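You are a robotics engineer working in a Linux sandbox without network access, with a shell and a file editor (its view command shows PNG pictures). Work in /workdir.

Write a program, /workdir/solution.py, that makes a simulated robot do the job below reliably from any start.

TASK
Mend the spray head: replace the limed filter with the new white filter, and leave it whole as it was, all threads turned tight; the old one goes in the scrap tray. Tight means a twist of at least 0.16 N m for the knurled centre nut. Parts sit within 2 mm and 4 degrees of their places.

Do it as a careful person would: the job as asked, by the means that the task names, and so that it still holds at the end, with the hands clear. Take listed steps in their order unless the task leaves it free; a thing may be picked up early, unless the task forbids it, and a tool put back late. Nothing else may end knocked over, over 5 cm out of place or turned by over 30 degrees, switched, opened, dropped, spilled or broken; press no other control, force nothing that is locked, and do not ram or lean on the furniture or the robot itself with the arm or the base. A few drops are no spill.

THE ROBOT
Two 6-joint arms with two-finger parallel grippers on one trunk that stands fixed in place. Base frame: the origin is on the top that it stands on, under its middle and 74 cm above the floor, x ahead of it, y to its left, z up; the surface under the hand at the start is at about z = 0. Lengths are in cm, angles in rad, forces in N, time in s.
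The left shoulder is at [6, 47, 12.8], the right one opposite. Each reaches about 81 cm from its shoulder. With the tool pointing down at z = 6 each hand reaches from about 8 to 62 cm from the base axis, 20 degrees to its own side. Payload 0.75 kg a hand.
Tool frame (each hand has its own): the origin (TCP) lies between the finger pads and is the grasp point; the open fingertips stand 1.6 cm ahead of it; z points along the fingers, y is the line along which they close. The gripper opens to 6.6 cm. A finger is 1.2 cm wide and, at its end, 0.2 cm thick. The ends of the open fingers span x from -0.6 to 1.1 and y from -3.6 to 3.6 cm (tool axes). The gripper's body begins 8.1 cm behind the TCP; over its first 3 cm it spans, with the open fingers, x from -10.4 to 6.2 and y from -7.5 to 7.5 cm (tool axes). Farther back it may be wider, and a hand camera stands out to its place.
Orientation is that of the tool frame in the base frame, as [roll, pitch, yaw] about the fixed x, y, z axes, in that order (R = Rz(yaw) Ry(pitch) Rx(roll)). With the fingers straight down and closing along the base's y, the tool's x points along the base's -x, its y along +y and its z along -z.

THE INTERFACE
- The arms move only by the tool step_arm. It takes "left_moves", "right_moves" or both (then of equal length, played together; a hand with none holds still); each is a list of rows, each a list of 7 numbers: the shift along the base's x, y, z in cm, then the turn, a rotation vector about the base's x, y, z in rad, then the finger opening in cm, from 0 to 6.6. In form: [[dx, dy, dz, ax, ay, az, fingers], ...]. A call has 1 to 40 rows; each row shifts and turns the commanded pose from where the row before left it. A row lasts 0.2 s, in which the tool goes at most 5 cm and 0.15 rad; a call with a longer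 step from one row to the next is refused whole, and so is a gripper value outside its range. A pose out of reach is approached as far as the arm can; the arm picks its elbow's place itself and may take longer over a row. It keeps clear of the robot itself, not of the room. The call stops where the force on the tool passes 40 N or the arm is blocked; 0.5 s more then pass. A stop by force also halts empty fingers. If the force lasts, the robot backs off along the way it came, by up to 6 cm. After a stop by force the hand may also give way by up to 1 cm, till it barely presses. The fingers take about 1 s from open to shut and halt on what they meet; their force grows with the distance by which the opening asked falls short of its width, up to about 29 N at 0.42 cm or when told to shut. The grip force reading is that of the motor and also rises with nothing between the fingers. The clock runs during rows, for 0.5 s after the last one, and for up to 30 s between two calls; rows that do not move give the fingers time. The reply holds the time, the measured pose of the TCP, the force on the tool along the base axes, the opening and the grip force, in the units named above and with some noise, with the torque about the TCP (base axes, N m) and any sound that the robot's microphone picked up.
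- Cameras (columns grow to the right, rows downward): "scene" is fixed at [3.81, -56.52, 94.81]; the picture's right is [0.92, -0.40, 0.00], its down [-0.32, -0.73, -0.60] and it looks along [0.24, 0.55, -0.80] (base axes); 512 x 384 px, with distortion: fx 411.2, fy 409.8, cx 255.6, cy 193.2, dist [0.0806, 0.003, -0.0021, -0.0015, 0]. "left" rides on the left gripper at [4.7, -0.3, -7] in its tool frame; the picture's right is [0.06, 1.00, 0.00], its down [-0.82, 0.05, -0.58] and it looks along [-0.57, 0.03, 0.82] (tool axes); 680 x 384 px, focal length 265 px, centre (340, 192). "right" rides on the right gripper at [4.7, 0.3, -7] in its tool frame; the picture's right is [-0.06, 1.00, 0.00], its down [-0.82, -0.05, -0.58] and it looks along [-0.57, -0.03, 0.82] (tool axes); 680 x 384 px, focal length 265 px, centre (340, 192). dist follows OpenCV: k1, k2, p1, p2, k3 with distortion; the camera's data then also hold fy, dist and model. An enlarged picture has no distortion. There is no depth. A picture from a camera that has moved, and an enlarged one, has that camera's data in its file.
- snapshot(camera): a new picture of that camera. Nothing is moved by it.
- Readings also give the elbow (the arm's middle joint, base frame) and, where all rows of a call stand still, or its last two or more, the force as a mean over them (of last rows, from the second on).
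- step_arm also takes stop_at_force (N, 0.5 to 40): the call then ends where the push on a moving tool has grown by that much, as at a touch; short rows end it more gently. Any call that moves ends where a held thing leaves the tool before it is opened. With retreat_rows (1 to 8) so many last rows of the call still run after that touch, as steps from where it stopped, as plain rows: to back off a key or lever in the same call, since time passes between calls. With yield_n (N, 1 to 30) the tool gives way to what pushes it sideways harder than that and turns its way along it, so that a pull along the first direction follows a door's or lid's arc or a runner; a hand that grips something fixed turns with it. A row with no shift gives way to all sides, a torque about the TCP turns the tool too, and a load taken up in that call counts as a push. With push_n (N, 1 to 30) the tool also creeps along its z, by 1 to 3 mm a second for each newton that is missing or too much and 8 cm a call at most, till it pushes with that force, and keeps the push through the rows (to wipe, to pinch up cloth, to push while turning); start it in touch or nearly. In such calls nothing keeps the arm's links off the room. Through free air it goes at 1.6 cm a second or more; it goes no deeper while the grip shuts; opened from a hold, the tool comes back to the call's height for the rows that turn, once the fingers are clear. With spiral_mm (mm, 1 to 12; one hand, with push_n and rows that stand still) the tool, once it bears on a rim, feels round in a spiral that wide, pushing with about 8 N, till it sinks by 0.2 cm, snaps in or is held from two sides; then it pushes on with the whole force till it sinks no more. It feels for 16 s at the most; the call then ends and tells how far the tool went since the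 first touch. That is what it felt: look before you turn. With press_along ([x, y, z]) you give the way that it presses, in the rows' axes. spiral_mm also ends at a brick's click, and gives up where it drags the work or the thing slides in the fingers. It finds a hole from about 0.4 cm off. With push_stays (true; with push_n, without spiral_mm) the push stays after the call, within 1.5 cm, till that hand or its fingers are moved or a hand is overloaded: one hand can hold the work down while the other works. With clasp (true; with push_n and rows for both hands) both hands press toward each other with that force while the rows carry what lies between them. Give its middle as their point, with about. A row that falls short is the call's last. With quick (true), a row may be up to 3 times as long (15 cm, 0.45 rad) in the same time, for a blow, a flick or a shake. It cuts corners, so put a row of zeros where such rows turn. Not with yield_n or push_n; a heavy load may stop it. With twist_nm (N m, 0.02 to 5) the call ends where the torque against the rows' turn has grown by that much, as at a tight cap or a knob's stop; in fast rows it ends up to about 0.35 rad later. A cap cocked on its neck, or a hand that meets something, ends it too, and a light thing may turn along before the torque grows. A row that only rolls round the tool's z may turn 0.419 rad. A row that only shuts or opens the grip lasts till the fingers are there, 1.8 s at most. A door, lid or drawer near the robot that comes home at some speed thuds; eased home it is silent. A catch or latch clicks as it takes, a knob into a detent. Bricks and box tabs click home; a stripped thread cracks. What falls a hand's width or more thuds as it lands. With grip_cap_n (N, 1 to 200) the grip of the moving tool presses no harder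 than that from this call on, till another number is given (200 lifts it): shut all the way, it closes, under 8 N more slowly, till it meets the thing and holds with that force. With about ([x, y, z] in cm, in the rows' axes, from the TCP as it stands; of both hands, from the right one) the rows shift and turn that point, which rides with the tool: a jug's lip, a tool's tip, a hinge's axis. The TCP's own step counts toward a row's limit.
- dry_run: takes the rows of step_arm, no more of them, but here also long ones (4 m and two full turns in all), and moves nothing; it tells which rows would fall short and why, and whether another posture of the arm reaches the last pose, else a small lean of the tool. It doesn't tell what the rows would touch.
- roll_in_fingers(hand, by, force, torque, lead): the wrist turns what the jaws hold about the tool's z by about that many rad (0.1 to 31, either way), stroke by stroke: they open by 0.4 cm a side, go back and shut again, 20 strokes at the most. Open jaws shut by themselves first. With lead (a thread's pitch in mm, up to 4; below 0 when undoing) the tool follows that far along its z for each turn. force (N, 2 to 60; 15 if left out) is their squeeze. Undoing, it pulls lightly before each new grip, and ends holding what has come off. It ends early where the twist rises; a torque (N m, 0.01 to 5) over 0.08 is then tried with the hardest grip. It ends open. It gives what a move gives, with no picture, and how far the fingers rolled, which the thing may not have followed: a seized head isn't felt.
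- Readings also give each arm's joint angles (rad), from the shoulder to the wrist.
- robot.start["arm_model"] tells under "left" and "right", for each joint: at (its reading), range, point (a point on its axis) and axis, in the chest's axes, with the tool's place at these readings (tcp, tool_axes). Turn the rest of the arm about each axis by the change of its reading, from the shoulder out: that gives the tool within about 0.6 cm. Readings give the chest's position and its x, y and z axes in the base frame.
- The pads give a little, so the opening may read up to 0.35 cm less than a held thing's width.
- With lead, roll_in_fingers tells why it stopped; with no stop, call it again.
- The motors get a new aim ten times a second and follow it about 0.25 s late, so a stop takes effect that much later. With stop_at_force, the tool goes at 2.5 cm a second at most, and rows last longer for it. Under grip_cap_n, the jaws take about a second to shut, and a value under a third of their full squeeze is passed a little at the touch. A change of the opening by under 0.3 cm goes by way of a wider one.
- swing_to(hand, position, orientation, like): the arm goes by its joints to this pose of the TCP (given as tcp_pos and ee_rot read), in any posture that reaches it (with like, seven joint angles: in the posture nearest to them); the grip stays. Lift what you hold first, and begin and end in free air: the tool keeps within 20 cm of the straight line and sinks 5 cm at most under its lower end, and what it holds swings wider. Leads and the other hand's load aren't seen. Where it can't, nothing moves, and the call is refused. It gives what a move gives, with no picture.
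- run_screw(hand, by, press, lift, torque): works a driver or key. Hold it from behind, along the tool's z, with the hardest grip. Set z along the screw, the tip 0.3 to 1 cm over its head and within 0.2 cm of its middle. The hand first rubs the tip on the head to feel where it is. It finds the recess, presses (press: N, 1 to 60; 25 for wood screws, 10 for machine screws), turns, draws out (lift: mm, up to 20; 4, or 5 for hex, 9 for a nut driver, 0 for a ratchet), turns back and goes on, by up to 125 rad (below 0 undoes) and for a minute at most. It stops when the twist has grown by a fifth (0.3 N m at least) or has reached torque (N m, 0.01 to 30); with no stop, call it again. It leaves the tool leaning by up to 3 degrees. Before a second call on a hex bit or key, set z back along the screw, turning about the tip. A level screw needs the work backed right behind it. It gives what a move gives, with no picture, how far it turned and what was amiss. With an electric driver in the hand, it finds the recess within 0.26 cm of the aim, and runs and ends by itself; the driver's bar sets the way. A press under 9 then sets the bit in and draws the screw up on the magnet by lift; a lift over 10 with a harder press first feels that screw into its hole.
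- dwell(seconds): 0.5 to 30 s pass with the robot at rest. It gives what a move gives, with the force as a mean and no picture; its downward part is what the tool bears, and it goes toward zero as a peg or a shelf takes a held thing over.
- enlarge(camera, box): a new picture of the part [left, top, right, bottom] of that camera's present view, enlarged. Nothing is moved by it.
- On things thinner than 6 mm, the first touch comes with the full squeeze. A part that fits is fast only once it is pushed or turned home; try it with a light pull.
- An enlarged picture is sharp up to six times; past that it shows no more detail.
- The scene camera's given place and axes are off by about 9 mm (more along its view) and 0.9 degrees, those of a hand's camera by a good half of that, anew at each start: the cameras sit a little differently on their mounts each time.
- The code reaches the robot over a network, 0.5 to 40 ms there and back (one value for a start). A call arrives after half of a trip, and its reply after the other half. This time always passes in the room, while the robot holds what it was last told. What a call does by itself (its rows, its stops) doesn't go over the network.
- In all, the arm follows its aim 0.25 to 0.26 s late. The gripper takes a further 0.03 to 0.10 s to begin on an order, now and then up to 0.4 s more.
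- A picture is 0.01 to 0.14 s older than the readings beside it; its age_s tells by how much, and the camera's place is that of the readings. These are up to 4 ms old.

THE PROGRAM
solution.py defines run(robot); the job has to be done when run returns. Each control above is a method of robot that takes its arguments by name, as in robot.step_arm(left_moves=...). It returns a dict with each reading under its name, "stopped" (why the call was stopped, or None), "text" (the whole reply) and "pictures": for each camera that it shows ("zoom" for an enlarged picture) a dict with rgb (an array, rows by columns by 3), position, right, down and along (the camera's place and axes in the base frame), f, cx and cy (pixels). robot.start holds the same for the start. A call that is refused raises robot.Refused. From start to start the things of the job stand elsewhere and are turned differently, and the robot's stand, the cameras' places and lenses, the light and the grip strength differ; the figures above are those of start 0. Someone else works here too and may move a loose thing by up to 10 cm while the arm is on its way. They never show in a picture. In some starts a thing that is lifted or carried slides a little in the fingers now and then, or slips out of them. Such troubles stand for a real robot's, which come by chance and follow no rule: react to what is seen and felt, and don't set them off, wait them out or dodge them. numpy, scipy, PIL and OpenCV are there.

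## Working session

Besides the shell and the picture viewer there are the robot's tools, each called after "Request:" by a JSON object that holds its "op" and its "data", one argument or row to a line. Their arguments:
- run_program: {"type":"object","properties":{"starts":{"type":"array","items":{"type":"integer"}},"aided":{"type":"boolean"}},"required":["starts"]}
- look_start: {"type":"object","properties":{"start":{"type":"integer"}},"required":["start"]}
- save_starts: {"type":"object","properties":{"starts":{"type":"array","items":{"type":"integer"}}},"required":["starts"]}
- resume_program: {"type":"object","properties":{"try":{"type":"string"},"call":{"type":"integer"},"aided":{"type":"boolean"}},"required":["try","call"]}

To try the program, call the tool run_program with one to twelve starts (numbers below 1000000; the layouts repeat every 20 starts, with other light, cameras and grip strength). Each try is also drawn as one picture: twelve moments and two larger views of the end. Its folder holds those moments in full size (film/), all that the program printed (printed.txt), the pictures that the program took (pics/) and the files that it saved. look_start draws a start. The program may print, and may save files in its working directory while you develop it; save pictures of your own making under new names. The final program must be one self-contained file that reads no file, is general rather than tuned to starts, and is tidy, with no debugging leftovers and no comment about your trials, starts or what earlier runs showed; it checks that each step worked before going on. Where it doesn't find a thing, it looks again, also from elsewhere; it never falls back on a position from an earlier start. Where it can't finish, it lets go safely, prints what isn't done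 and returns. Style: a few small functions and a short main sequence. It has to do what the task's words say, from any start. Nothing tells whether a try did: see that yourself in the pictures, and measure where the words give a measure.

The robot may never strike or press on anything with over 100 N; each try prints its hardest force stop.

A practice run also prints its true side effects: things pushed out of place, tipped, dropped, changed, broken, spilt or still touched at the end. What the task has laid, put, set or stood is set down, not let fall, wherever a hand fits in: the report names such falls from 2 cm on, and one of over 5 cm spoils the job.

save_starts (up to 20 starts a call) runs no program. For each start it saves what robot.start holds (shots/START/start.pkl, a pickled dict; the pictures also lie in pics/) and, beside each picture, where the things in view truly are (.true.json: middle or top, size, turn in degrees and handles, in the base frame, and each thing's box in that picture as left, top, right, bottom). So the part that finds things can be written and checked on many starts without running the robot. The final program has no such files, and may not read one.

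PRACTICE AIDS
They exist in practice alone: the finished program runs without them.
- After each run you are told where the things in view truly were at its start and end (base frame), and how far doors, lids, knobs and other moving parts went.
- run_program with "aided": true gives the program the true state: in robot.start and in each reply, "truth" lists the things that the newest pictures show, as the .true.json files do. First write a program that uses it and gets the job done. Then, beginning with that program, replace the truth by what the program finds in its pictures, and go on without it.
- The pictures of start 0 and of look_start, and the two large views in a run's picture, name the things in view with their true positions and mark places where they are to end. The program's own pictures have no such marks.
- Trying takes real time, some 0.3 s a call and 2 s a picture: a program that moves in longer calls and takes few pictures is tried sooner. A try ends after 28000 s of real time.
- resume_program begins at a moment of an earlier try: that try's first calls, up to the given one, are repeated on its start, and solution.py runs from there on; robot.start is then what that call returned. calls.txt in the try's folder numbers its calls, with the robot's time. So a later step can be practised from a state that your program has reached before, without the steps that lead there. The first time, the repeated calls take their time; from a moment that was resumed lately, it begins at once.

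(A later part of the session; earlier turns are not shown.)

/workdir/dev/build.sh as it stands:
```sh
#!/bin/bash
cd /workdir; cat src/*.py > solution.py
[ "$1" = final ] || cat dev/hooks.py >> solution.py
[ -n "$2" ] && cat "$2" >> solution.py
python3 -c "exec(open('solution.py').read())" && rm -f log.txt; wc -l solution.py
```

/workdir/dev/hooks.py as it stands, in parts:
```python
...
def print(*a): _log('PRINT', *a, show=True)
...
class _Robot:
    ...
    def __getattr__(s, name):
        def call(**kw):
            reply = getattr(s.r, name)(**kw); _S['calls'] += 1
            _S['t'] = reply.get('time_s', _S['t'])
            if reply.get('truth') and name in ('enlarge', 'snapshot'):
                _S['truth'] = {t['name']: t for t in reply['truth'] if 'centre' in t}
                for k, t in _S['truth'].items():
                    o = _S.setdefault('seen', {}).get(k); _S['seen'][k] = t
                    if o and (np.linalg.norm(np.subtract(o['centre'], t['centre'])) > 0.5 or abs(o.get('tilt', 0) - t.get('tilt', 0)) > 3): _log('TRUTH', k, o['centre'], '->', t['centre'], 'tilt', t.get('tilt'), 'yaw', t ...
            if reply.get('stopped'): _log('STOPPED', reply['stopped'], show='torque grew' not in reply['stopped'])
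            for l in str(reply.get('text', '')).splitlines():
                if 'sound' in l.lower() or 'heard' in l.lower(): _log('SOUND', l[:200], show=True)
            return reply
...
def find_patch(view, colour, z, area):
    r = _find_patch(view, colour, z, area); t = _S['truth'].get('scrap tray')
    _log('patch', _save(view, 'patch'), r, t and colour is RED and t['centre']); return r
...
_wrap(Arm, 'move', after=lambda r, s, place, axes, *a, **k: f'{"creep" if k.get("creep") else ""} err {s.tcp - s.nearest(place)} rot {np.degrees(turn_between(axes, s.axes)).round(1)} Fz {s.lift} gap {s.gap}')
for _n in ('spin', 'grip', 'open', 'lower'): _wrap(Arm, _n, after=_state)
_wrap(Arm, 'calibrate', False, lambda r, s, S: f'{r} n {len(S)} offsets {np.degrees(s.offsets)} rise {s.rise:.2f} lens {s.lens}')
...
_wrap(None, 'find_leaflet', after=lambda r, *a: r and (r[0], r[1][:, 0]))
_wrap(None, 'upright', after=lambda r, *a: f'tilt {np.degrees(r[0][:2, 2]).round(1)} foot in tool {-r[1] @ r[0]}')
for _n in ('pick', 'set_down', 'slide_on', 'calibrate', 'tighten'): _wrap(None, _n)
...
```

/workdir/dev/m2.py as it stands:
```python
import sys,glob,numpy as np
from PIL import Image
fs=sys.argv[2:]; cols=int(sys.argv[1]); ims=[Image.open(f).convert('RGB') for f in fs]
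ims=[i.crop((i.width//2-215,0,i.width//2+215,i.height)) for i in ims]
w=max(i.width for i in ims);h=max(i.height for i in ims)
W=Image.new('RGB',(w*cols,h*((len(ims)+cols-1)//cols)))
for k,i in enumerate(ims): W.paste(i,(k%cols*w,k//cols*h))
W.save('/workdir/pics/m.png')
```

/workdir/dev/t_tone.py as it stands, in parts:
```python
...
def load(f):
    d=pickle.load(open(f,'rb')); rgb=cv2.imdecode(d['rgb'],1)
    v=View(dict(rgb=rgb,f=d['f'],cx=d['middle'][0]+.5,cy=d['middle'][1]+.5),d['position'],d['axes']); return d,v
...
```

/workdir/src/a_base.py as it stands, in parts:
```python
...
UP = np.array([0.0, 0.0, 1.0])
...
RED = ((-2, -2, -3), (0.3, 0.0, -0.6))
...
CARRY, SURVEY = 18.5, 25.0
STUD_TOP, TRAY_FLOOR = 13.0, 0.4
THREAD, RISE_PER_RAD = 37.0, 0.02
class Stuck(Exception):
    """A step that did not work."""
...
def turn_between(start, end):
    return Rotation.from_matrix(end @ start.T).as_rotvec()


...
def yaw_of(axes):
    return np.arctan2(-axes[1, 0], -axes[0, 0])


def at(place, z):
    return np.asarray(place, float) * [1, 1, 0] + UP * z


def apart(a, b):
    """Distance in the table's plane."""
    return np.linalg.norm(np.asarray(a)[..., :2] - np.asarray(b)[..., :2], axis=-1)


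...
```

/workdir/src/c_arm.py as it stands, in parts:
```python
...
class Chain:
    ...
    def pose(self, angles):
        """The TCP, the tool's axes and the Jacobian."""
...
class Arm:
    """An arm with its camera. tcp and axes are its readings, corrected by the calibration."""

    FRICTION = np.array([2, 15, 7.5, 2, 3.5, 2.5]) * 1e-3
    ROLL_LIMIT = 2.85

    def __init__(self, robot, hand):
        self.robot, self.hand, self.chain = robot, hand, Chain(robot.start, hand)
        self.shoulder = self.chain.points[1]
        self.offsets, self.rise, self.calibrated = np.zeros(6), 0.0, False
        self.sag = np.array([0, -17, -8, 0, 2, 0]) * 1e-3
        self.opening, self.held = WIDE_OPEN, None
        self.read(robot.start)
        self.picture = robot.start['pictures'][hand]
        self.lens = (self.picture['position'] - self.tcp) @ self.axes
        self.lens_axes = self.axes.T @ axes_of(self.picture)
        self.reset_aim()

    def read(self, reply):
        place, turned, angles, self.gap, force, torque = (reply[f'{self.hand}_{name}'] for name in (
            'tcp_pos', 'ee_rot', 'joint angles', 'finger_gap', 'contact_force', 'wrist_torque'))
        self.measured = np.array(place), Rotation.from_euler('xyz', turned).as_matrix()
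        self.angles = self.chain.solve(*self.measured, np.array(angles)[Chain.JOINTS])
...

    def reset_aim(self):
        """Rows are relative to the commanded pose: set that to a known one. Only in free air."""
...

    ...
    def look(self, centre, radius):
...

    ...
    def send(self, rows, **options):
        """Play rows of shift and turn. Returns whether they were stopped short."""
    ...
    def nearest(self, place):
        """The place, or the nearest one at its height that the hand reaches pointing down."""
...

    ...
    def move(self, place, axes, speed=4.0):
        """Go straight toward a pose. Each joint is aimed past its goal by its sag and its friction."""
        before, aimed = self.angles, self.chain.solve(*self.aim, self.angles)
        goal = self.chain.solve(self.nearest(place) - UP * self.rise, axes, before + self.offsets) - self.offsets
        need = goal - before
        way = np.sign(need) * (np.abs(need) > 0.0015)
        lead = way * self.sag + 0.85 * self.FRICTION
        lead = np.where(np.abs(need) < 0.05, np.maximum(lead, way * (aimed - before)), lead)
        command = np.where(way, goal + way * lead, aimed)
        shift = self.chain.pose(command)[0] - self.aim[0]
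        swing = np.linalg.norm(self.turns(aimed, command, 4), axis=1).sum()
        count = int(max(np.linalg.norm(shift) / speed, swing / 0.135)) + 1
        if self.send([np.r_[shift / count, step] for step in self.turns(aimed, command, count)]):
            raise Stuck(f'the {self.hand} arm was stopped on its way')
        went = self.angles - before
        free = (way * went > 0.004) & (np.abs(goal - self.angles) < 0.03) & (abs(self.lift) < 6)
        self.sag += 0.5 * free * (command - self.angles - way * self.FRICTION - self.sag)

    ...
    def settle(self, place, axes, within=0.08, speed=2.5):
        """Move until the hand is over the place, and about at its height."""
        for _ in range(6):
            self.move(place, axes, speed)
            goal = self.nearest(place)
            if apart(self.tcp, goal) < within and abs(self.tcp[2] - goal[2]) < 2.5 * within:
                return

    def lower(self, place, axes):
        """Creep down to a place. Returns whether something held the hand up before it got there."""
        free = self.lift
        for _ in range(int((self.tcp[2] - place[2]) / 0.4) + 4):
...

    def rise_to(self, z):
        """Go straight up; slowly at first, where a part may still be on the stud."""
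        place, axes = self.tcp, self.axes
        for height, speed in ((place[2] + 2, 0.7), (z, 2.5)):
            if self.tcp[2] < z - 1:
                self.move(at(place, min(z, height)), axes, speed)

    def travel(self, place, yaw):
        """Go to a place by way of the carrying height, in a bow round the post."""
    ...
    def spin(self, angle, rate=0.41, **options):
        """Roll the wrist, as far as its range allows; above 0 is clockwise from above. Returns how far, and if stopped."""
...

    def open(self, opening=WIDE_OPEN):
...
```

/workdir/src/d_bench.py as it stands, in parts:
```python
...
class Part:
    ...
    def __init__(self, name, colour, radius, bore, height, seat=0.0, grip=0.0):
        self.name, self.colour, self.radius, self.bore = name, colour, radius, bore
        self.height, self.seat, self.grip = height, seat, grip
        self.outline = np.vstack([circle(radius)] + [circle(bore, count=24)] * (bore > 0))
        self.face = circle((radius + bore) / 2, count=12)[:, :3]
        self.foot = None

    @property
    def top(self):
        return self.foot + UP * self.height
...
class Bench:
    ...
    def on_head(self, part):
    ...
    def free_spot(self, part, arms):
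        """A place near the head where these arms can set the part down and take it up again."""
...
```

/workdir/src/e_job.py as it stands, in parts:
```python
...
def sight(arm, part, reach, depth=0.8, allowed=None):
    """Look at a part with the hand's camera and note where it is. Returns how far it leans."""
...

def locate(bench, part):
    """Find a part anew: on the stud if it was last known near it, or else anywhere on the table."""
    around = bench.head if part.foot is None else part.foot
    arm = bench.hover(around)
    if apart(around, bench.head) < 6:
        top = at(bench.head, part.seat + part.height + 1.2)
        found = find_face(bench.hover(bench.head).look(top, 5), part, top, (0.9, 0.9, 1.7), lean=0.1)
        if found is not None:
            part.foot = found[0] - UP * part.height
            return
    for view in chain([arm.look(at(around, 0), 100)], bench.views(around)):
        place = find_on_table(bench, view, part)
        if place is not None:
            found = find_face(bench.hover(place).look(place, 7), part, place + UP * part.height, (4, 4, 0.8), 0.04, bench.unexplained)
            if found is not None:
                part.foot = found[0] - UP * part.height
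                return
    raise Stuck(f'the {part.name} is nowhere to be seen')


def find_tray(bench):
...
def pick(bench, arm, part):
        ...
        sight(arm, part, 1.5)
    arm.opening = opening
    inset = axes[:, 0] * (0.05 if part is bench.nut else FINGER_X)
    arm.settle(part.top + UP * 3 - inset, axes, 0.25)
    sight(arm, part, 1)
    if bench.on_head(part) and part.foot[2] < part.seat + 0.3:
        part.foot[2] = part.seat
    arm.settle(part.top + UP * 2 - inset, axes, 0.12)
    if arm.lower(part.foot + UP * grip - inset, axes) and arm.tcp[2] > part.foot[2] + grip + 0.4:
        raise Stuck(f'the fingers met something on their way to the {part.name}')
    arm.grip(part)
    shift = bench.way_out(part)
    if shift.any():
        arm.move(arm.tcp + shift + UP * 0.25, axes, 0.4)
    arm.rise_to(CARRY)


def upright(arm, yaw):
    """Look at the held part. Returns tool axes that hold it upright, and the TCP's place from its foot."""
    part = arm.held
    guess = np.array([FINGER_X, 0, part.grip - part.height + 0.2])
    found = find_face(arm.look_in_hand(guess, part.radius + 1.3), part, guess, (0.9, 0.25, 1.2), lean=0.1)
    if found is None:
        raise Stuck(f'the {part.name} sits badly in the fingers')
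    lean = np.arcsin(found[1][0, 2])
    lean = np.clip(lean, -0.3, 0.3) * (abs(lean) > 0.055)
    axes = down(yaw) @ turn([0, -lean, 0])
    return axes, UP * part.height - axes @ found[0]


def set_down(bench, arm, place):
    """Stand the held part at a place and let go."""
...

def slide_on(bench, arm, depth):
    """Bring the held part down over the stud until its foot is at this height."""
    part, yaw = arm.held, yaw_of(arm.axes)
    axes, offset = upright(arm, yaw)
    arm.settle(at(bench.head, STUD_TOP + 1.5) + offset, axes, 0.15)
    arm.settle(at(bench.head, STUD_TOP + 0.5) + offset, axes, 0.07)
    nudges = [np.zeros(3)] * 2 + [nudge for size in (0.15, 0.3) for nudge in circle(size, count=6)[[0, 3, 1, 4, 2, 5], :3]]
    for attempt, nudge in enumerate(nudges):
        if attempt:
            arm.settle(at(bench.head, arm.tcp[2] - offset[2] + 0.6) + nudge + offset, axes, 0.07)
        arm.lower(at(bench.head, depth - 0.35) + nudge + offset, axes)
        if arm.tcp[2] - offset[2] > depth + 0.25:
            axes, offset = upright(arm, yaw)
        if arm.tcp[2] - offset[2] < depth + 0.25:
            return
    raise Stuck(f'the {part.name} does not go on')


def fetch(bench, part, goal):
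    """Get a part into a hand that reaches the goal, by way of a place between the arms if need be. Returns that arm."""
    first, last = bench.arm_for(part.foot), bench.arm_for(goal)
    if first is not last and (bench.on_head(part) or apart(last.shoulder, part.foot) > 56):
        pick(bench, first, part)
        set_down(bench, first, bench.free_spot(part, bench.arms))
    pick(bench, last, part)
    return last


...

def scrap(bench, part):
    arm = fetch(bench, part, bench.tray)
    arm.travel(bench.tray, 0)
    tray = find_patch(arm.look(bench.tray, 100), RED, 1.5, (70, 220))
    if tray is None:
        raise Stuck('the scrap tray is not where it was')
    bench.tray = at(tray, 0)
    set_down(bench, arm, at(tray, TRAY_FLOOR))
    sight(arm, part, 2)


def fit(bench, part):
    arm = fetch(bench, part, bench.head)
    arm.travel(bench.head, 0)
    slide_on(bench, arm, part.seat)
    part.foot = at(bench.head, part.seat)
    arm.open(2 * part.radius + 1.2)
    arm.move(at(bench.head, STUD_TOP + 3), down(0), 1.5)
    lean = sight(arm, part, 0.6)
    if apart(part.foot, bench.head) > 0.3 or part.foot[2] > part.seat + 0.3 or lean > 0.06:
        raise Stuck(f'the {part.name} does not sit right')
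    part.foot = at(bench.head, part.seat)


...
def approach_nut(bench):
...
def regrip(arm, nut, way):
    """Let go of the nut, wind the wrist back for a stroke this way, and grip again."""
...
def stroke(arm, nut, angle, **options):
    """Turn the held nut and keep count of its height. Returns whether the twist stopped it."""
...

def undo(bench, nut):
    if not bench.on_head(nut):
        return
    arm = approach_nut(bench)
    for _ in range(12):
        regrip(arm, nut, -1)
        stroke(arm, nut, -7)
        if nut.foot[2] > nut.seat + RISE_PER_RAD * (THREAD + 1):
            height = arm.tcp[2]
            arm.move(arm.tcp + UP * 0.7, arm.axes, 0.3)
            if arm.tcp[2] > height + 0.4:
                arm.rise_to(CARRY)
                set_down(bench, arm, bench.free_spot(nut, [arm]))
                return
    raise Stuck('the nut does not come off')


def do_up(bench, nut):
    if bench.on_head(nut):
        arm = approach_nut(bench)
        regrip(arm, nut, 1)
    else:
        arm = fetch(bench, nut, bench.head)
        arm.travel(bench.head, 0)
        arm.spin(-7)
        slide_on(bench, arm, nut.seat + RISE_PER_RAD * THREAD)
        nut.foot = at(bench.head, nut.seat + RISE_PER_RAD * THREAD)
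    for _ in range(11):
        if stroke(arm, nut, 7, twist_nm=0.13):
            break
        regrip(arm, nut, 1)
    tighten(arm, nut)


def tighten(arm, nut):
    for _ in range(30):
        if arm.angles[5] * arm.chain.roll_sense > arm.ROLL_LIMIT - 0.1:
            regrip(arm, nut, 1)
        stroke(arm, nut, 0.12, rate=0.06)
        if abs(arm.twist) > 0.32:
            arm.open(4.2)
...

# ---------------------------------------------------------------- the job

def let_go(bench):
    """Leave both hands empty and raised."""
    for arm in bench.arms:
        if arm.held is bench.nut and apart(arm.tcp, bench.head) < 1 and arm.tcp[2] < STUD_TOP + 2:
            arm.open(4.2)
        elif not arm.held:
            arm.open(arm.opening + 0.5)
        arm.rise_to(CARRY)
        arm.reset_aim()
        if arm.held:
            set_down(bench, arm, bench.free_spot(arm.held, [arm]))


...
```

View /workdir/pics/m.png

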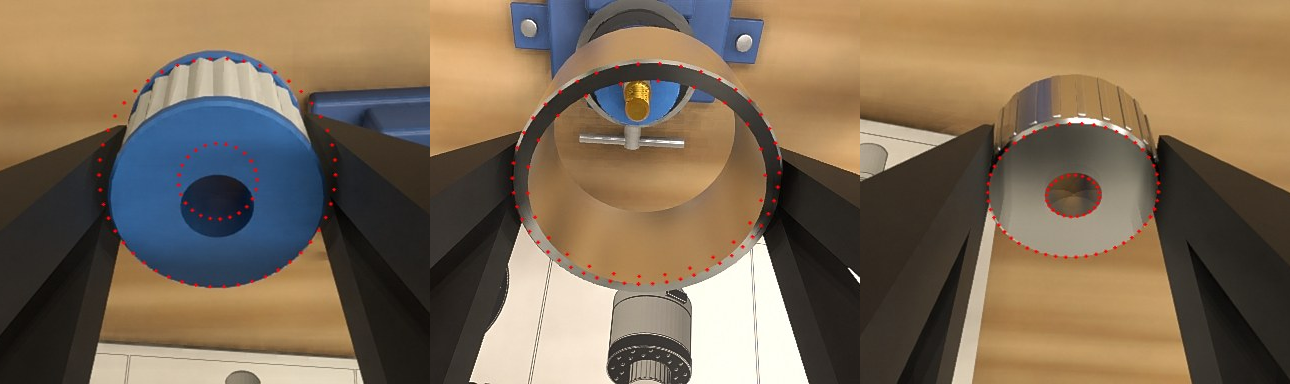

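```bash
cd /workdir; cat > dev/t_fric.py <<'E'
import pickle,glob,numpy as np,sys
np.set_printoptions(precision=1,suppress=True,linewidth=200)
R=[]
for f in sorted(glob.glob(sys.argv[1]+'/J.pk')):
    J=pickle.load(open(f,'rb'))
    h=np.array([j[0]=='left' for j in J]); b,c,a=(np.array([j[k] for j in J]) for k in (1,2,3)); L=np.array([j[4] for j in J]); T=np.array([j[7] for j in J])
    R.append((np.hypot(T[:,0]-6,T[:,1]-np.where(h,47,-47)),a-b,(c-a)*1e3,L,T[:,2]))
r,went,lag,L,z=(np.concatenate(x) for x in zip(*R))
for k in range(6):
  for size,(lo,hi) in (('small',(.004,.04)),('large',(.04,9))):
    out=''
    for r0,r1 in ((15,30),(30,36),(36,42),(42,48),(48,60)):
        for s in (1,-1):
            ok=(s*went[:,k]>lo)&(s*went[:,k]<hi)&(abs(L)<5.5)&(r>r0)&(r<r1)&(abs(went[:,5])<4)
            out+=' %5.1f±%3.1f'%(np.median(lag[ok,k]),1.48*np.median(abs(lag[ok,k]-np.median(lag[ok,k])))) if ok.sum()>3 else '      -   '
        out+=' |'
    print(k,size,out)
E
python3 dev/t_fric.py 'runs/023_*'
cat > dev/t_nut.py <<'E'
import re,glob,sys,numpy as np
for f in sorted(glob.glob(sys.argv[1]+'/log.txt')):
    t=open(f).read()
    if '> do_up' not in t: continue
    t=t[t.index('> do_up'):]
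    if 'slide_on' not in t: continue
    t=t[t.index('slide_on'):]
    v=lambda s:np.array(s.split(),float)
    m=re.search(r'foot in tool \[(.*?)\]|in_hand \w+ \(array\(\[(.*?)\]',t); foot=v((m[1] or m[2]).replace(',',' '))
    i=re.search(r'spin \w+ 7',t).start(); lows=re.findall(r'lower .*tcp \[(.*?)\].*Fz (\S+)',t[:i])
    S=re.findall(r'spin \w+ (7|0.12)[ .0-9]* -> \((?:np.float64\()?([-.\de]+).*tcp \[(.*?)\].*Fz (\S+) Tz (\S+)',t)
    print(f[5:-8].ljust(12),'foot',foot,'lows',len(lows),'z %.2f'%(v(lows[-1][0])[2]-foot[2]),'Fz',lows[-1][1],'drift',(v(S[0][2])-v(lows[-1][0])).round(2),'Fz',S[0][3],'turned %.1f'%sum(float(s[1]) for s in S),'Tz',S[-1][4])
E
python3 dev/t_nut.py 'runs/02[123]_*'
```

```text
0 small    5.3±2.3  -3.0±6.9 |   1.9±3.1   1.9±3.3 |   2.0±2.9  -2.4±2.5 |   2.8±2.9  -0.5±3.0 |   3.8±2.8  -0.6±2.7 |
0 large    6.1±4.8  -7.5±5.8 |   4.3±2.7  -5.0±3.4 |   4.3±2.2  -4.2±3.0 |   3.1±2.4  -3.0±3.5 |   4.1±2.7  -3.1±2.3 |
1 small    2.8±4.6 -19.5±5.9 |  -0.3±3.4 -33.5±3.3 |  -3.7±5.7 -37.0±4.4 |  -4.2±3.8 -41.5±3.4 |  -4.9±4.0 -43.0±7.2 |
1 large    5.2±4.4 -21.2±10.0 |   1.3±2.6 -31.0±3.2 |   0.6±5.0 -37.2±4.9 |   0.3±3.9 -41.8±2.6 |  -2.0±11.2 -41.0±14.5 |
2 small    2.4±4.0 -12.1±3.8 |  -0.2±5.2 -12.0±3.5 |   4.6±7.6 -12.2±5.6 |  -0.1±6.9 -16.9±3.6 |  -3.1±7.0 -15.6±10.5 |
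2 large    2.0±6.6 -17.5±4.6 |   2.5±5.9 -17.8±3.8 |   3.7±7.2 -13.8±10.2 |   1.6±6.5 -19.9±8.8 |   3.2±10.0 -21.7±17.3 |
3 small   -0.1±2.4   0.5±2.5 |  -1.3±2.1  -0.6±2.4 |   0.1±3.0  -1.3±2.5 |  -0.2±2.8   0.1±3.9 |   0.5±2.6  -0.6±3.3 |
3 large       -         -    |      -         -    |      -         -    |      -         -    |      -         -    |
4 small   -2.3±5.8  -5.8±4.6 |   5.4±3.8  -3.2±6.0 |  -1.2±5.5  -7.0±5.2 |   4.9±6.5  -2.7±5.9 |   4.3±5.0  -3.1±6.9 |
4 large    1.7±6.0  -5.8±6.8 |   3.9±3.8  -5.1±5.9 |   1.0±4.3  -6.4±6.2 |   5.7±5.5  -4.1±5.5 |   5.0±10.1  -6.5±7.6 |
5 small   -0.8±7.5  -0.4±6.6 |   4.6±6.4   4.7±4.3 |  -1.6±4.1  -4.9±4.8 |   4.8±4.6   2.1±3.9 |   2.2±3.7  -0.4±3.5 |
5 large    2.3±5.0  -5.4±6.3 |   5.3±5.3  -3.4±3.4 |   5.3±3.6  -7.7±7.8 |   5.8±3.7  -4.8±5.8 |   4.1±4.1  -5.2±3.9 |
021_start4   foot [-0.01  0.03  1.83] lows 1 z 12.59 Fz 15.8 drift [-0.23  0.08 -0.48] Fz 2.7 turned 43.0 Tz 0.37
022_start0   foot [0.04 0.03 1.97] lows 1 z 12.58 Fz 11.2 drift [-0.31  0.15 -0.54] Fz 3.1 turned 43.1 Tz 0.33
022_start5   foot [-0.13  0.07  1.88] lows 1 z 12.65 Fz 13.8 drift [-0.27  0.22 -0.51] Fz 11.3 turned 41.3 Tz 0.35
022_start6   foot [0.16 0.03 1.9 ] lows 1 z 12.60 Fz 13.5 drift [ 0.04 -0.13 -0.01] Fz 6.1 turned 44.2 Tz 0.34
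022_start7   foot [0.03 0.04 1.88] lows 1 z 12.60 Fz 16.0 drift [-0.29  0.14 -0.47] Fz 6.8 turned 42.8 Tz 0.38
022_start8   foot [-0.11  0.06  2.36] lows 1 z 12.58 Fz 8.2 drift [-0.16  0.16 -0.59] Fz 14.0 turned 40.5 Tz 0.34
023_start1   foot [0.12 0.01 1.83] lows 1 z 12.41 Fz 14.0 drift [-0.01 -0.04 -0.33] Fz 9.0 turned 38.4 Tz 0.37
023_start11  foot [-0.08  0.02  2.1 ] lows 1 z 12.74 Fz 8.5 drift [-0.04  0.16 -0.12] Fz 0.5 turned 45.2 Tz 0.38
023_start12  foot [ 0.15 -0.01  2.23] lows 1 z 12.58 Fz 13.6 drift [-0.08  0.14 -0.32] Fz 8.5 turned 44.3 Tz 0.34
023_start2   foot [-0.12  0.01  1.97] lows 1 z 12.66 Fz 12.3 drift [-0.33 -0.22 -0.03] Fz 8.1 turned 5.7 Tz 0.03
023_start3   foot [ 0.02 -0.    1.75] lows 1 z 12.75 Fz 12.0 drift [-0.05  0.04 -0.48] Fz 2.8 turned 40.1 Tz 0.39
023_start9   foot [0.02 0.02 1.81] lows 1 z 12.72 Fz 14.2 drift [-0.07  0.13 -0.5 ] Fz 7.6 turned 40.8 Tz 0.33
```

```bash
cd /workdir; sed -n '341,346p' runs/023_start2/calls.txt | cut -c1-150; cp solution.py /tmp/sol_dev.py; cat > solution.py <<'E'
import numpy as np
def run(robot):
    def show(tag,r): print(tag,r['time_s'],r['left_tcp_pos'],'F',r['left_contact_force'],'T',r['left_wrist_torque'],r['left_finger_gap'],r['stopped'])
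    def truth():
        r=robot.snapshot(camera='left'); print([(t['centre'],t.get('tilt')) for t in r['truth'] if 'nut' in t['name']])
    show('start',robot.start); truth()
    r=robot.step_arm(left_moves=[[0]*7]*2,push_n=8,spiral_mm=3); show('spiral',r); print(r['text'][-500:]); truth()
    r=robot.step_arm(left_moves=[[0]*7]*3); show('rest',r)
    r=robot.step_arm(left_moves=[[0,0,0,0,0,-.4,0]]*14,twist_nm=.13); show('spin',r); truth()
    r=robot.step_arm(left_moves=[[0,0,.3,0,0,0,0]]*4); show('pull',r); truth()
E
```

```text
341 396.7 s step_arm
342 397.5 s step_arm
343 398.6 s step_arm
344 399.5 s step_arm
345 402.9 s step_arm
346 403.8 s step_arm
```

Request:
{"op": "resume_program", "data": {
  "try": "023_start2",
  "call": 343,
  "aided": true
}}

```text
start 2: the program ran to its end; ended at 418 s after 8 calls; force stops 0; side effects: spray nut is still touched; picture: runs/024_start2/film.png
truly, at the start (base frame, cm): white filter middle [22.2, -10.2, 1.3], turned 72.0 degrees; chrome shell middle [20.8, 4.0, 9.3], turned -90.0 degrees; spray rose middle [20.8, 4.0, 11.1], turned -90.0 degrees; knurled centre nut middle [20.8, 4.0, 12.5], turned -90.0 degrees; scrap tray top [8.2, -14.7, 0.4], turned 114.0 degrees; leaflet middle [48.0, -2.1, 13.3], turned -100.0 degrees; scrap tray middle [8.2, -14.7, 1.5], turned 114.0 degrees
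truly, at the end (base frame, cm): chrome shell middle [20.8, 4.0, 9.3], turned -105.0 degrees; spray rose middle [20.8, 3.9, 11.1], turned -91.0 degrees; knurled centre nut middle [20.8, 4.0, 13.1], turned 56.0 degrees; limed filter middle [7.8, -14.4, 1.7], turned -97.0 degrees; scrap tray top [8.3, -14.7, 0.4], turned 114.0 degrees; scrap tray middle [8.3, -14.7, 1.5], turned 114.0 degrees; leaflet middle [48.0, -2.1, 13.3], turned -100.0 degrees
start 398.9 [20.47, 3.13, 14.72] F [0.8, -1.7, 1.9] T [0.2, 0.12, 0.0] 2.58 None
[([20.8, 4.0, 13.8], 1)]
spiral 411.7 [20.49, 2.93, 13.93] F [0.0, -2.6, 3.1] T [0.02, -0.06, -0.01] 2.52 stopped in row 2 (left hand): it sank and bears again, or is held from two sides; the commanded pose is now the measured one
inger_gap: 4.22
right_gripper_force: 0.0
right_joint angles: [-0.014, -0.485, 0.0, 1.864, 0.014, 1.744, -0.007]
right_elbow: [-2.97, -46.86, 41.94]
left joints allow a turn about the tool's z of: [5.76, -0.175]
the left tool went since the first touch: [0.02, -0.17, -0.18]
chest position: [-0.01, -0.01, 12.81]
chest axes: [[1.0, 0.0, 0.0], [0.0, 1.0, 0.0], [0.0, 0.0, 1.0]]
stopped in row 2 (left hand): it sank and bears again, or is held from two sides; the commanded pose is now the measured one
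[([20.8, 4.0, 13.2], 0)]
rest 412.9 [20.49, 2.93, 13.93] F [-0.6, -1.7, 2.3] T [0.12, -0.2, 0.01] 2.52 None
spin 416.2 [20.69, 2.96, 13.88] F [3.0, -4.9, 6.8] T [0.17, 0.12, 0.0] 2.51 None
[([20.8, 4.0, 13.1], 0)]
pull 417.5 [20.65, 2.95, 13.97] F [0.6, 0.9, -18.1] T [-0.41, 0.0, 0.01] 2.52 None
[([20.8, 4.0, 13.1], 0)]
```

```bash
cd /workdir; ls src; wc -l src/*.py solution.py; python3 - <<'E'
import re,glob
for f in sorted(glob.glob('runs/02[23]_*/log.txt')):
    t=open(f).read(); out=[]
    for m in re.finditer(r'> slide_on \w+ ([\d.]+)\n(.*?)(?=open left|spin left 7|! )',t,re.S):
        foot=re.search(r'foot in tool \[(.*?)\]|in_hand \w+ \(array\(\[(.*?)\]',m[2]); z=float((foot[1] or foot[2]).replace(',',' ').split()[2])
        lows=re.findall(r'lower .*tcp \[(.*?)\].*Fz (\S+)',m[2])
        if float(m[1])<12: out.append(m[1]+':'+','.join('%.2f(%s)'%(float(l[0].split()[2])-z-float(m[1]),l[1]) for l in lows))
    if out: print(f[5:-8],'  '.join(out))
E
```

```text
a_base.py
b_vision.py
c_arm.py
d_bench.py
e_job.py
   73 src/a_base.py
  195 src/b_vision.py
  226 src/c_arm.py
  161 src/d_bench.py
  349 src/e_job.py
   10 solution.py
 1014 total
022_start0 7.8:-0.15(10.9)  7.8:-0.19(7.2)  10.4:-0.09(13.6)
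022_start2 7.8:-0.28(4.7)
022_start5 7.8:-0.14(10.9)  7.8:-0.15(6.8)  10.4:-0.03(6.6)
022_start6 7.8:-0.17(15.7)  7.8:-0.20(10.8)  10.4:-0.12(10.9)
022_start7 7.8:-0.09(16.1)  7.8:-0.22(15.8)  10.4:-0.11(16.7)
022_start8 7.8:-0.24(7.2)  7.8:-0.28(13.1)  10.4:-0.05(8.6)
023_start1 7.8:-0.13(17.1)  7.8:-0.14(11.0)  10.4:-0.09(7.1)
023_start11 7.8:-0.30(5.2)  7.8:-0.28(14.1)  10.4:-0.18(9.1)
023_start12 7.8:-0.20(8.8)  7.8:-0.24(13.8)  10.4:-0.22(9.9)
023_start2 7.8:-0.28(8.6)  7.8:0.12(15.5)  10.4:-0.24(11.8)
023_start3 7.8:-0.11(15.9)  7.8:-0.08(8.6)  10.4:-0.03(14.7)
023_start9 7.8:-0.20(6.9)  7.8:-0.27(9.4)  10.4:-0.19(10.4)
```

```bash
cd /workdir; python3 - <<'E'
s=open('src/c_arm.py').read()
s=s.replace("""    FRICTION = np.array([2, 15, 7.5, 2, 3.5, 2.5]) * 1e-3
""","""    # How far friction holds each joint back; the shoulder's share grows with the reach.
    FRICTION, FRICTION_PER_CM = np.array([3, 0, 7.5, 1, 3.5, 2.5]) * 1e-3, np.array([0, 0.42, 0, 0, 0, 0]) * 1e-3
""")
s=s.replace("self.sag = np.array([0, -17, -8, 0, 2, 0]) * 1e-3","self.sag = np.array([0, -1, -7, 0, 0, 0]) * 1e-3")
s=s.replace("""        lead = way * self.sag + 0.85 * self.FRICTION
""","""        weight = self.FRICTION_PER_CM * apart(place, self.shoulder)
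        sag, friction = self.sag - weight, self.FRICTION + weight
        lead = way * sag + 0.8 * friction
""")
s=s.replace("self.sag += 0.5 * free * (command - self.angles - way * self.FRICTION - self.sag)","self.sag += 0.4 * free * (command - self.angles - way * friction - sag)")
s=s.replace("""        for _ in range(6):
            self.move(place, axes, speed)
            goal = self.nearest(place)
            if apart(self.tcp, goal) < within and abs(self.tcp[2] - goal[2]) < 2.5 * within:
                return
""","""        goal = self.nearest(place)
        for _ in range(6):
            off = max(apart(self.tcp, goal), abs(self.tcp[2] - goal[2]) / 2, 7 * np.linalg.norm(turn_between(self.axes, axes)))
            if off < within:
                return
            self.move(place, axes, speed)
""")
s=s.replace("""    def rise_to(self""",'''    def feel_in(self):
        """Feel round with a light push until the held part sinks into its place."""
        self.send([np.zeros(6)] * 2, push_n=8, spiral_mm=3)

    def comes_off(self):
        """Pull lightly. Returns whether the held part follows."""
        height = self.tcp[2]
        self.move(self.tcp + UP * 0.7, self.axes, 0.3)
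        return self.tcp[2] > height + 0.4

    def rise_to(self''')
open('src/c_arm.py','w').write(s)

s=open('src/d_bench.py').read()
s=s.replace("""        self.foot = None

    @property
    def top""","""        self.foot, self.bias = None, np.zeros(3)

    @property
    def top""")
open('src/d_bench.py','w').write(s)

s=open('src/e_job.py').read()
s=s.replace("return axes, UP * part.height - axes @ found[0]","return axes, UP * part.height - axes @ found[0] + part.bias")
s=s.replace("""    if arm.lower(part.foot + UP * grip - inset, axes) and arm.tcp[2] > part.foot[2] + grip + 0.4:
        raise Stuck(f'the fingers met something on their way to the {part.name}')
""","""    if not arm.lower(part.foot + UP * grip - inset, axes):
        arm.settle(part.foot + UP * grip - inset, axes, 0.09)
    elif arm.tcp[2] > part.foot[2] + grip + 0.4:
        raise Stuck(f'the fingers met something on their way to the {part.name}')
""")
a=s.index("def slide_on"); b=s.index("def fetch")
s=s[:a]+'''def slide_on(bench, arm, depth):
    """Bring the held part down over the stud until its foot is at this height."""
    yaw = yaw_of(arm.axes)
    axes, offset = upright(arm, yaw)
    arm.settle(at(bench.head, STUD_TOP + 1.5) + offset, axes, 0.15)
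    for attempt in range(6):
        if attempt % 2:
            arm.feel_in()
        else:
            arm.settle(at(bench.head, min(STUD_TOP, arm.tcp[2] - offset[2]) + 0.6) + offset, axes, 0.07)
            arm.lower(at(bench.head, depth - 0.35) + offset, axes)
        axes, offset = upright(arm, yaw)
        if arm.tcp[2] - offset[2] < depth + 0.2:
            return
    raise Stuck(f'the {arm.held.name} does not go on')


'''+s[b:]
a=s.index("def scrap"); b=s.index("def fit(")
s=s[:a]+'''def sight_tray(bench, arm):
    tray = find_patch(arm.look(bench.tray, 100), RED, 1.5, (70, 220))
    if tray is None:
        raise Stuck('the scrap tray is not where it was')
    bench.tray = at(tray, 0)


def scrap(bench, part):
    arm = fetch(bench, part, bench.tray)
    for _ in range(3):
        arm.travel(bench.tray, 0)
        sight_tray(bench, arm)
        if apart(arm.tcp, bench.tray) < 2:
            break
    set_down(bench, arm, at(bench.tray, TRAY_FLOOR))
    sight(arm, part, 3)
    sight_tray(bench, arm)
    if apart(part.foot, bench.tray) > 3:
        raise Stuck(f'the {part.name} is not in the scrap tray')


'''+s[b:]
a=s.index("def undo("); b=s.index("# ---------------------------------------------------------------- the job")
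s=s[:a]+'''def undo(bench, nut):
    if not bench.on_head(nut):
        return
    arm = approach_nut(bench)
    for _ in range(12):
        regrip(arm, nut, -1)
        stroke(arm, nut, -7)
        if not nut.bias.any():
            # The nut's place is known here, and it will go back on in this pose.
            nut.bias = arm.tcp - upright(arm, yaw_of(arm.axes))[1] - nut.foot
        if nut.foot[2] > nut.seat + RISE_PER_RAD * (THREAD + 1) and arm.comes_off():
            arm.rise_to(CARRY)
            set_down(bench, arm, bench.free_spot(nut, [arm]))
            return
    raise Stuck('the nut does not come off')


def start_nut(bench, nut):
    """Set the nut on the stud and give it a first stroke."""
    arm = fetch(bench, nut, bench.head)
    arm.travel(bench.head, 0)
    arm.spin(-7)
    slide_on(bench, arm, nut.seat + RISE_PER_RAD * THREAD)
    nut.foot = at(bench.head, nut.seat + RISE_PER_RAD * THREAD)
    stroke(arm, nut, 7, twist_nm=0.13)
    return arm


def tighten(arm, nut):
    """Turn on in small steps. Returns whether the nut got tight; the twist's reading includes the wrist's friction."""
    twists = []
    while len(twists) < 16 and arm.angles[5] * arm.chain.roll_sense < arm.ROLL_LIMIT - 0.1:
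        stroke(arm, nut, 0.12, rate=0.06)
        twists.append(arm.twist)
        if len(twists) > 1 and np.mean(twists[-2:]) > 0.31 or len(twists) > 7 and min(twists[-8:]) > 0.25:
            return True
    return False


def do_up(bench, nut):
    arm = approach_nut(bench) if bench.on_head(nut) else start_nut(bench, nut)
    for _ in range(11):
        regrip(arm, nut, 1)
        if stroke(arm, nut, 7, twist_nm=0.13) and tighten(arm, nut):
            break
    else:
        raise Stuck('the nut does not get tight')
    arm.open(4.2)
    arm.rise_to(CARRY)
    arm.reset_aim()
    if nut.foot[2] > nut.seat + 0.15:
        undo(bench, nut)
        raise Stuck('the nut binds too early')
    sight(arm, nut, 1)
    if nut.foot[2] > nut.seat + 0.5:
        raise Stuck('the nut is not home')


'''+s[b:]
s=s.replace("""        if arm.held is bench.nut and apart(arm.tcp, bench.head) < 1 and arm.tcp[2] < STUD_TOP + 2:
            arm.open(4.2)""","""        if arm.held is bench.nut and apart(arm.tcp, bench.head) < 1 and not arm.comes_off():
            arm.open(4.2)""")
s=s.replace("""                locate(bench, part)
            return step""","""                locate(bench, part)
                if step is scrap:
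                    find_tray(bench)
            return step""")
open('src/e_job.py','w').write(s)
s=open('dev/hooks.py').read()
s=s.replace("for _n in ('spin', 'grip', 'open', 'lower')","for _n in ('spin', 'grip', 'open', 'lower', 'feel_in', 'comes_off')")
s=s.replace("show='torque grew' not in reply['stopped']","show='torque grew' not in reply['stopped'] and 'it sank and' not in reply['stopped']")
s=s.replace("foot in tool {-r[1] @ r[0]}'","foot in tool {-r[1] @ r[0]} bias {a[0].held.bias}'")
open('dev/hooks.py','w').write(s)
E
dev/build.sh dev
```

```text
1138 solution.py
```

Request:
{"op": "run_program", "data": {
  "starts": [2,13,14,15,16,17,18,19],
  "aided": true
}}

```text
start 2: the program ran to its end; ended at 582 s after 494 calls; force stops 0; side effects: none; picture: runs/025_start2/film.png
truly, at the start (base frame, cm): white filter middle [22.2, -10.2, 1.3], turned 72.0 degrees; chrome shell middle [20.8, 4.0, 9.3], turned -90.0 degrees; spray rose middle [20.8, 4.0, 11.1], turned -90.0 degrees; knurled centre nut middle [20.8, 4.0, 12.5], turned -90.0 degrees; scrap tray top [8.2, -14.7, 0.4], turned 114.0 degrees; leaflet middle [48.0, -2.1, 13.3], turned -100.0 degrees; scrap tray middle [8.2, -14.7, 1.5], turned 114.0 degrees
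truly, at the end (base frame, cm): white filter middle [20.8, 4.0, 9.1], turned 67.0 degrees; chrome shell middle [20.7, 4.0, 9.3], turned 25.0 degrees; spray rose middle [20.7, 4.0, 11.1], turned 60.0 degrees; knurled centre nut middle [20.8, 4.0, 12.5], turned -9.0 degrees; limed filter middle [7.6, -14.7, 1.7], turned -97.0 degrees; scrap tray top [8.2, -14.7, 0.4], turned 114.0 degrees; descaler carton middle [51.8, 61.0, 3.0], turned -85.0 degrees
 344.2 #293 PRINT the shell does not sit right.
 395.4 #339 PRINT the shell does not sit right.
 581.6 #494 END cpu 42

start 13: the program ran to its end; ended at 502 s after 415 calls; force stops 0; side effects: none; picture: runs/025_start13/film.png
truly, at the start (base frame, cm): white filter middle [25.3, -7.4, 1.3], turned 170.0 degrees; chrome shell middle [30.8, 9.0, 9.3], turned -90.0 degrees; spray rose middle [30.8, 9.0, 11.1], turned -90.0 degrees; knurled centre nut middle [30.8, 9.0, 12.5], turned -90.0 degrees; scrap tray top [39.2, -11.4, 0.4], turned -16.0 degrees; scrap tray middle [39.2, -11.4, 1.5], turned -16.0 degrees; leaflet middle [60.3, 7.4, 13.3], turned -88.0 degrees
truly, at the end (base frame, cm): white filter middle [30.8, 9.0, 9.1], turned 169.0 degrees; chrome shell middle [30.8, 9.1, 9.3], turned -98.0 degrees; spray rose middle [30.8, 9.0, 11.1], turned -92.0 degrees; knurled centre nut middle [30.8, 9.0, 12.5], turned -12.0 degrees; limed filter middle [37.6, -10.9, 1.7], turned -84.0 degrees; scrap tray top [39.1, -11.5, 0.4], turned -16.0 degrees
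 502.5 #415 END cpu 35

start 14: the program ran to its end; ended at 463 s after 367 calls; force stops 0; side effects: none; picture: runs/025_start14/film.png
truly, at the start (base frame, cm): white filter middle [15.4, 9.0, 1.3], turned 172.0 degrees; chrome shell middle [20.8, 19.0, 9.3], turned -90.0 degrees; spray rose middle [20.8, 19.0, 11.1], turned -90.0 degrees; knurled centre nut middle [20.8, 19.0, 12.5], turned -90.0 degrees; scrap tray top [21.1, -12.6, 0.4], turned 96.0 degrees; leaflet middle [47.9, 12.2, 13.3], turned -91.0 degrees
truly, at the end (base frame, cm): chrome shell middle [20.7, 19.0, 9.3], turned -91.0 degrees; spray rose middle [20.8, 18.9, 11.1], turned -91.0 degrees; knurled centre nut middle [20.8, 19.0, 12.5], turned -22.0 degrees; limed filter middle [21.7, -12.0, 1.7], turned -67.0 degrees; scrap tray top [21.1, -12.6, 0.4], turned 96.0 degrees; scrap tray middle [21.1, -12.6, 1.5], turned 96.0 degrees; leaflet middle [47.9, 12.2, 13.3], turned -91.0 degrees; descaler carton middle [51.8, 76.0, 3.0], turned -85.0 degrees
 463.3 #367 END cpu 33

start 15: the program ran to its end; ended at 428 s after 310 calls; force stops 0; side effects: none; picture: runs/025_start15/film.png
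truly, at the start (base frame, cm): white filter middle [17.5, 0.0, 1.3], turned 115.0 degrees; chrome shell middle [15.8, 14.0, 9.3], turned -90.0 degrees; spray rose middle [15.8, 14.0, 11.1], turned -90.0 degrees; knurled centre nut middle [15.8, 14.0, 12.5], turned -90.0 degrees; scrap tray top [15.3, -11.5, 0.4], turned -85.0 degrees; leaflet middle [41.1, 23.6, 13.3], turned -94.0 degrees
truly, at the end (base frame, cm): white filter middle [15.7, 14.0, 9.1], turned 43.0 degrees; chrome shell middle [15.9, 14.0, 9.3], turned -90.0 degrees; spray rose middle [26.9, 18.8, 0.7], turned 76.0 degrees; knurled centre nut middle [23.6, 26.2, 0.7], turned -72.0 degrees; limed filter middle [15.3, -11.5, 1.7], turned -101.0 degrees; scrap tray top [15.3, -11.5, 0.4], turned -85.0 degrees; leaflet middle [41.1, 23.6, 13.3], turned -94.0 degrees; scrap tray middle [15.3, -11.5, 1.5], turned -85.0 degrees
 342.3 #260 PRINT the rose is not where it was.
 359.3 #270 PRINT the rose is not where it was.
 376.2 #280 PRINT the rose is not where it was.
 393.4 #290 PRINT the rose is not where it was.
 410.3 #300 PRINT the rose is not where it was.
 427.7 #310 PRINT the rose is not where it was.
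 427.7 #310 FAILED the rose
 427.7 #310 END cpu 38

start 16: the program ran to its end; ended at 561 s after 489 calls; force stops 0; side effects: none; picture: runs/025_start16/film.png
truly, at the start (base frame, cm): white filter middle [28.2, -4.9, 1.3], turned 21.0 degrees; chrome shell middle [30.8, 14.0, 9.3], turned -90.0 degrees; spray rose middle [30.8, 14.0, 11.1], turned -90.0 degrees; knurled centre nut middle [30.8, 14.0, 12.5], turned -90.0 degrees; scrap tray top [24.7, -20.1, 0.4], turned -86.0 degrees; scrap tray middle [24.7, -20.1, 1.5], turned -86.0 degrees; leaflet middle [54.2, 17.6, 13.3], turned -74.0 degrees
truly, at the end (base frame, cm): white filter middle [30.8, 14.0, 9.1], turned -102.0 degrees; chrome shell middle [30.7, 13.9, 9.3], turned -91.0 degrees; spray rose middle [30.9, 14.0, 11.1], turned -92.0 degrees; knurled centre nut middle [30.8, 14.0, 12.5], turned -10.0 degrees; limed filter middle [24.6, -20.4, 1.7], turned -90.0 degrees; scrap tray top [24.7, -20.1, 0.4], turned -86.0 degrees; scrap tray middle [24.7, -20.1, 1.5], turned -86.0 degrees; leaflet middle [54.2, 17.6, 13.3], turned -74.0 degrees
 306.4 #259 PRINT the new filter sits badly in the fingers.
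 331.2 #284 PRINT the new filter is not where it was.
 560.9 #489 END cpu 44

start 17: the program ran to its end; ended at 527 s after 478 calls; force stops 0; side effects: spray filter is still touched; picture: runs/025_start17/film.png
truly, at the start (base frame, cm): white filter middle [38.2, -6.7, 1.3], turned -173.0 degrees; chrome shell middle [30.8, 14.0, 9.3], turned -90.0 degrees; spray rose middle [30.8, 14.0, 11.1], turned -90.0 degrees; knurled centre nut middle [30.8, 14.0, 12.5], turned -90.0 degrees; scrap tray top [21.3, 3.0, 0.4], turned 105.0 degrees; scrap tray middle [21.3, 3.0, 1.5], turned 105.0 degrees; leaflet middle [52.1, 17.6, 13.3], turned -92.0 degrees
truly, at the end (base frame, cm): white filter middle [30.8, 14.0, 9.1], turned -135.0 degrees; chrome shell middle [21.6, 26.6, 1.5], turned -92.0 degrees; spray rose middle [30.8, 29.4, 0.7], turned -90.0 degrees; knurled centre nut middle [18.5, 19.0, 0.7], turned -60.0 degrees; limed filter middle [20.8, 2.8, 1.7], turned -107.0 degrees; scrap tray top [21.3, 3.0, 0.4], turned 105.0 degrees; scrap tray middle [21.3, 3.0, 1.5], turned 105.0 degrees; leaflet middle [52.1, 17.6, 13.3], turned -92.0 degrees
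 221.2 #167 PRINT the new filter is not where it was.
 310.6 #253 PRINT the new filter sits badly in the fingers.
 359.7 #304 PRINT the new filter sits badly in the fingers.
 412.8 #360 PRINT the new filter sits badly in the fingers.
 467.3 #415 PRINT the new filter sits badly in the fingers.
 526.7 #478 PRINT the new filter sits badly in the fingers.
 526.7 #478 FAILED the new filter
 526.7 #478 END cpu 47

start 18: the program ran to its end; ended at 508 s after 423 calls; force stops 0; side effects: none; picture: runs/025_start18/film.png
truly, at the start (base frame, cm): white filter middle [13.9, -5.3, 1.3], turned -99.0 degrees; chrome shell middle [25.8, 9.0, 9.3], turned -90.0 degrees; spray rose middle [25.8, 9.0, 11.1], turned -90.0 degrees; knurled centre nut middle [25.8, 9.0, 12.5], turned -90.0 degrees; scrap tray top [26.3, -12.9, 0.4], turned -55.0 degrees; scrap tray middle [26.3, -12.9, 1.5], turned -55.0 degrees; leaflet middle [53.5, 1.4, 13.3], turned -86.0 degrees
truly, at the end (base frame, cm): chrome shell middle [25.7, 9.1, 9.3], turned -91.0 degrees; spray rose middle [25.7, 9.0, 11.1], turned -91.0 degrees; knurled centre nut middle [25.8, 9.0, 12.5], turned -19.0 degrees; limed filter middle [25.8, -13.2, 1.7], turned -84.0 degrees; scrap tray top [26.3, -12.9, 0.4], turned -55.0 degrees; scrap tray middle [26.3, -12.9, 1.5], turned -55.0 degrees
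 225.4 #171 PRINT the limed filter is not where it was.
 508.1 #423 END cpu 36

start 19: the program ran to its end; ended at 374 s after 342 calls; force stops 0; side effects: spray filter is still touched; picture: runs/025_start19/film.png
truly, at the start (base frame, cm): white filter middle [12.4, 5.7, 1.3], turned 18.0 degrees; chrome shell middle [30.8, 19.0, 9.3], turned -90.0 degrees; spray rose middle [30.8, 19.0, 11.1], turned -90.0 degrees; knurled centre nut middle [30.8, 19.0, 12.5], turned -90.0 degrees; scrap tray top [25.5, -1.4, 0.4], turned -124.0 degrees; leaflet middle [52.9, 14.3, 13.3], turned -86.0 degrees; scrap tray middle [25.5, -1.4, 1.5], turned -124.0 degrees
truly, at the end (base frame, cm): white filter middle [30.3, 19.1, 17.7], turned -16.0 degrees; chrome shell middle [9.5, 14.8, 1.5], turned -85.0 degrees; spray rose middle [17.1, 23.7, 0.7], turned -73.0 degrees; knurled centre nut middle [18.4, 14.7, 0.7], turned -99.0 degrees; limed filter middle [24.3, -1.9, 1.7], turned -75.0 degrees; scrap tray top [25.5, -1.4, 0.4], turned -124.0 degrees; leaflet middle [52.9, 14.3, 13.3], turned -86.0 degrees; scrap tray middle [25.5, -1.4, 1.5], turned -124.0 degrees
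 204.4 #162 PRINT the new filter is not where it was.
 239.0 #197 PRINT the new filter sits badly in the fingers.
 274.9 #236 PRINT the new filter sits badly in the fingers.
 308.1 #272 PRINT the new filter sits badly in the fingers.
 341.1 #307 PRINT the new filter sits badly in the fingers.
 373.8 #342 PRINT the new filter sits badly in the fingers.
 373.8 #342 FAILED the new filter
 373.8 #342 END cpu 35
```

```bash
cd /workdir; for s in 15 16 17 19 2; do echo "== $s"; grep -B5 -m2 PRINT runs/025_start$s/log.txt | grep -E "face|lower" | sed -E 's/ +/ /g; s/cpu.*//' | cut -c1-170; done; f(){ grep -B5 -m1 "PRINT.*$2" runs/025_start$1/log.txt | grep -o "v0[0-9]*_[a-z_]*" | tail -1 | sed "s|^|runs/025_start$1/|; s|$|.jpg|"; }; python3 dev/m2.py 3 $(f 15 rose) $(f 16 badly) $(f 17 badly) $(f 19 badly) $(f 2 shell) $(f 16 "not where")
```

```text
== 15
 342.3 #260 face v047_rose None share 0.15 lean None off guess None err None tilt 0 
 359.3 #270 face v050_rose None share 0.15 lean None off guess None err None tilt 0 
== 16
 306.4 #259 face v041_new_filter None share None lean None off guess None err None tilt 0 
 331.2 #284 face v047_new_filter None share None lean None off guess None err None tilt 0 
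== 17
 221.2 #167 face v031_new_filter None share None lean None off guess None err None tilt 0 
 310.6 #253 face v042_new_filter None share 0.44 lean None off guess None err None tilt 0 
== 19
 204.4 #162 face v027_new_filter None share None lean None off guess None err None tilt 0 
 239.0 #197 face v033_new_filter None share None lean None off guess None err None tilt 0 
== 2
 344.2 #293 face v048_shell [20.07 3. 10.97] share 0.82 lean [-4.3 -4.1] off guess [-0.31 -0.3 0.17] err [-0.53 -0.8 -0.13] tilt 7 
 395.4 #339 face v054_shell [20. 3.25 11.02] share 0.82 lean [-3.4 -0.8] off guess [-0.37 -0.05 0.22] err [-0.5 -0.75 -0.08] tilt 7 
```

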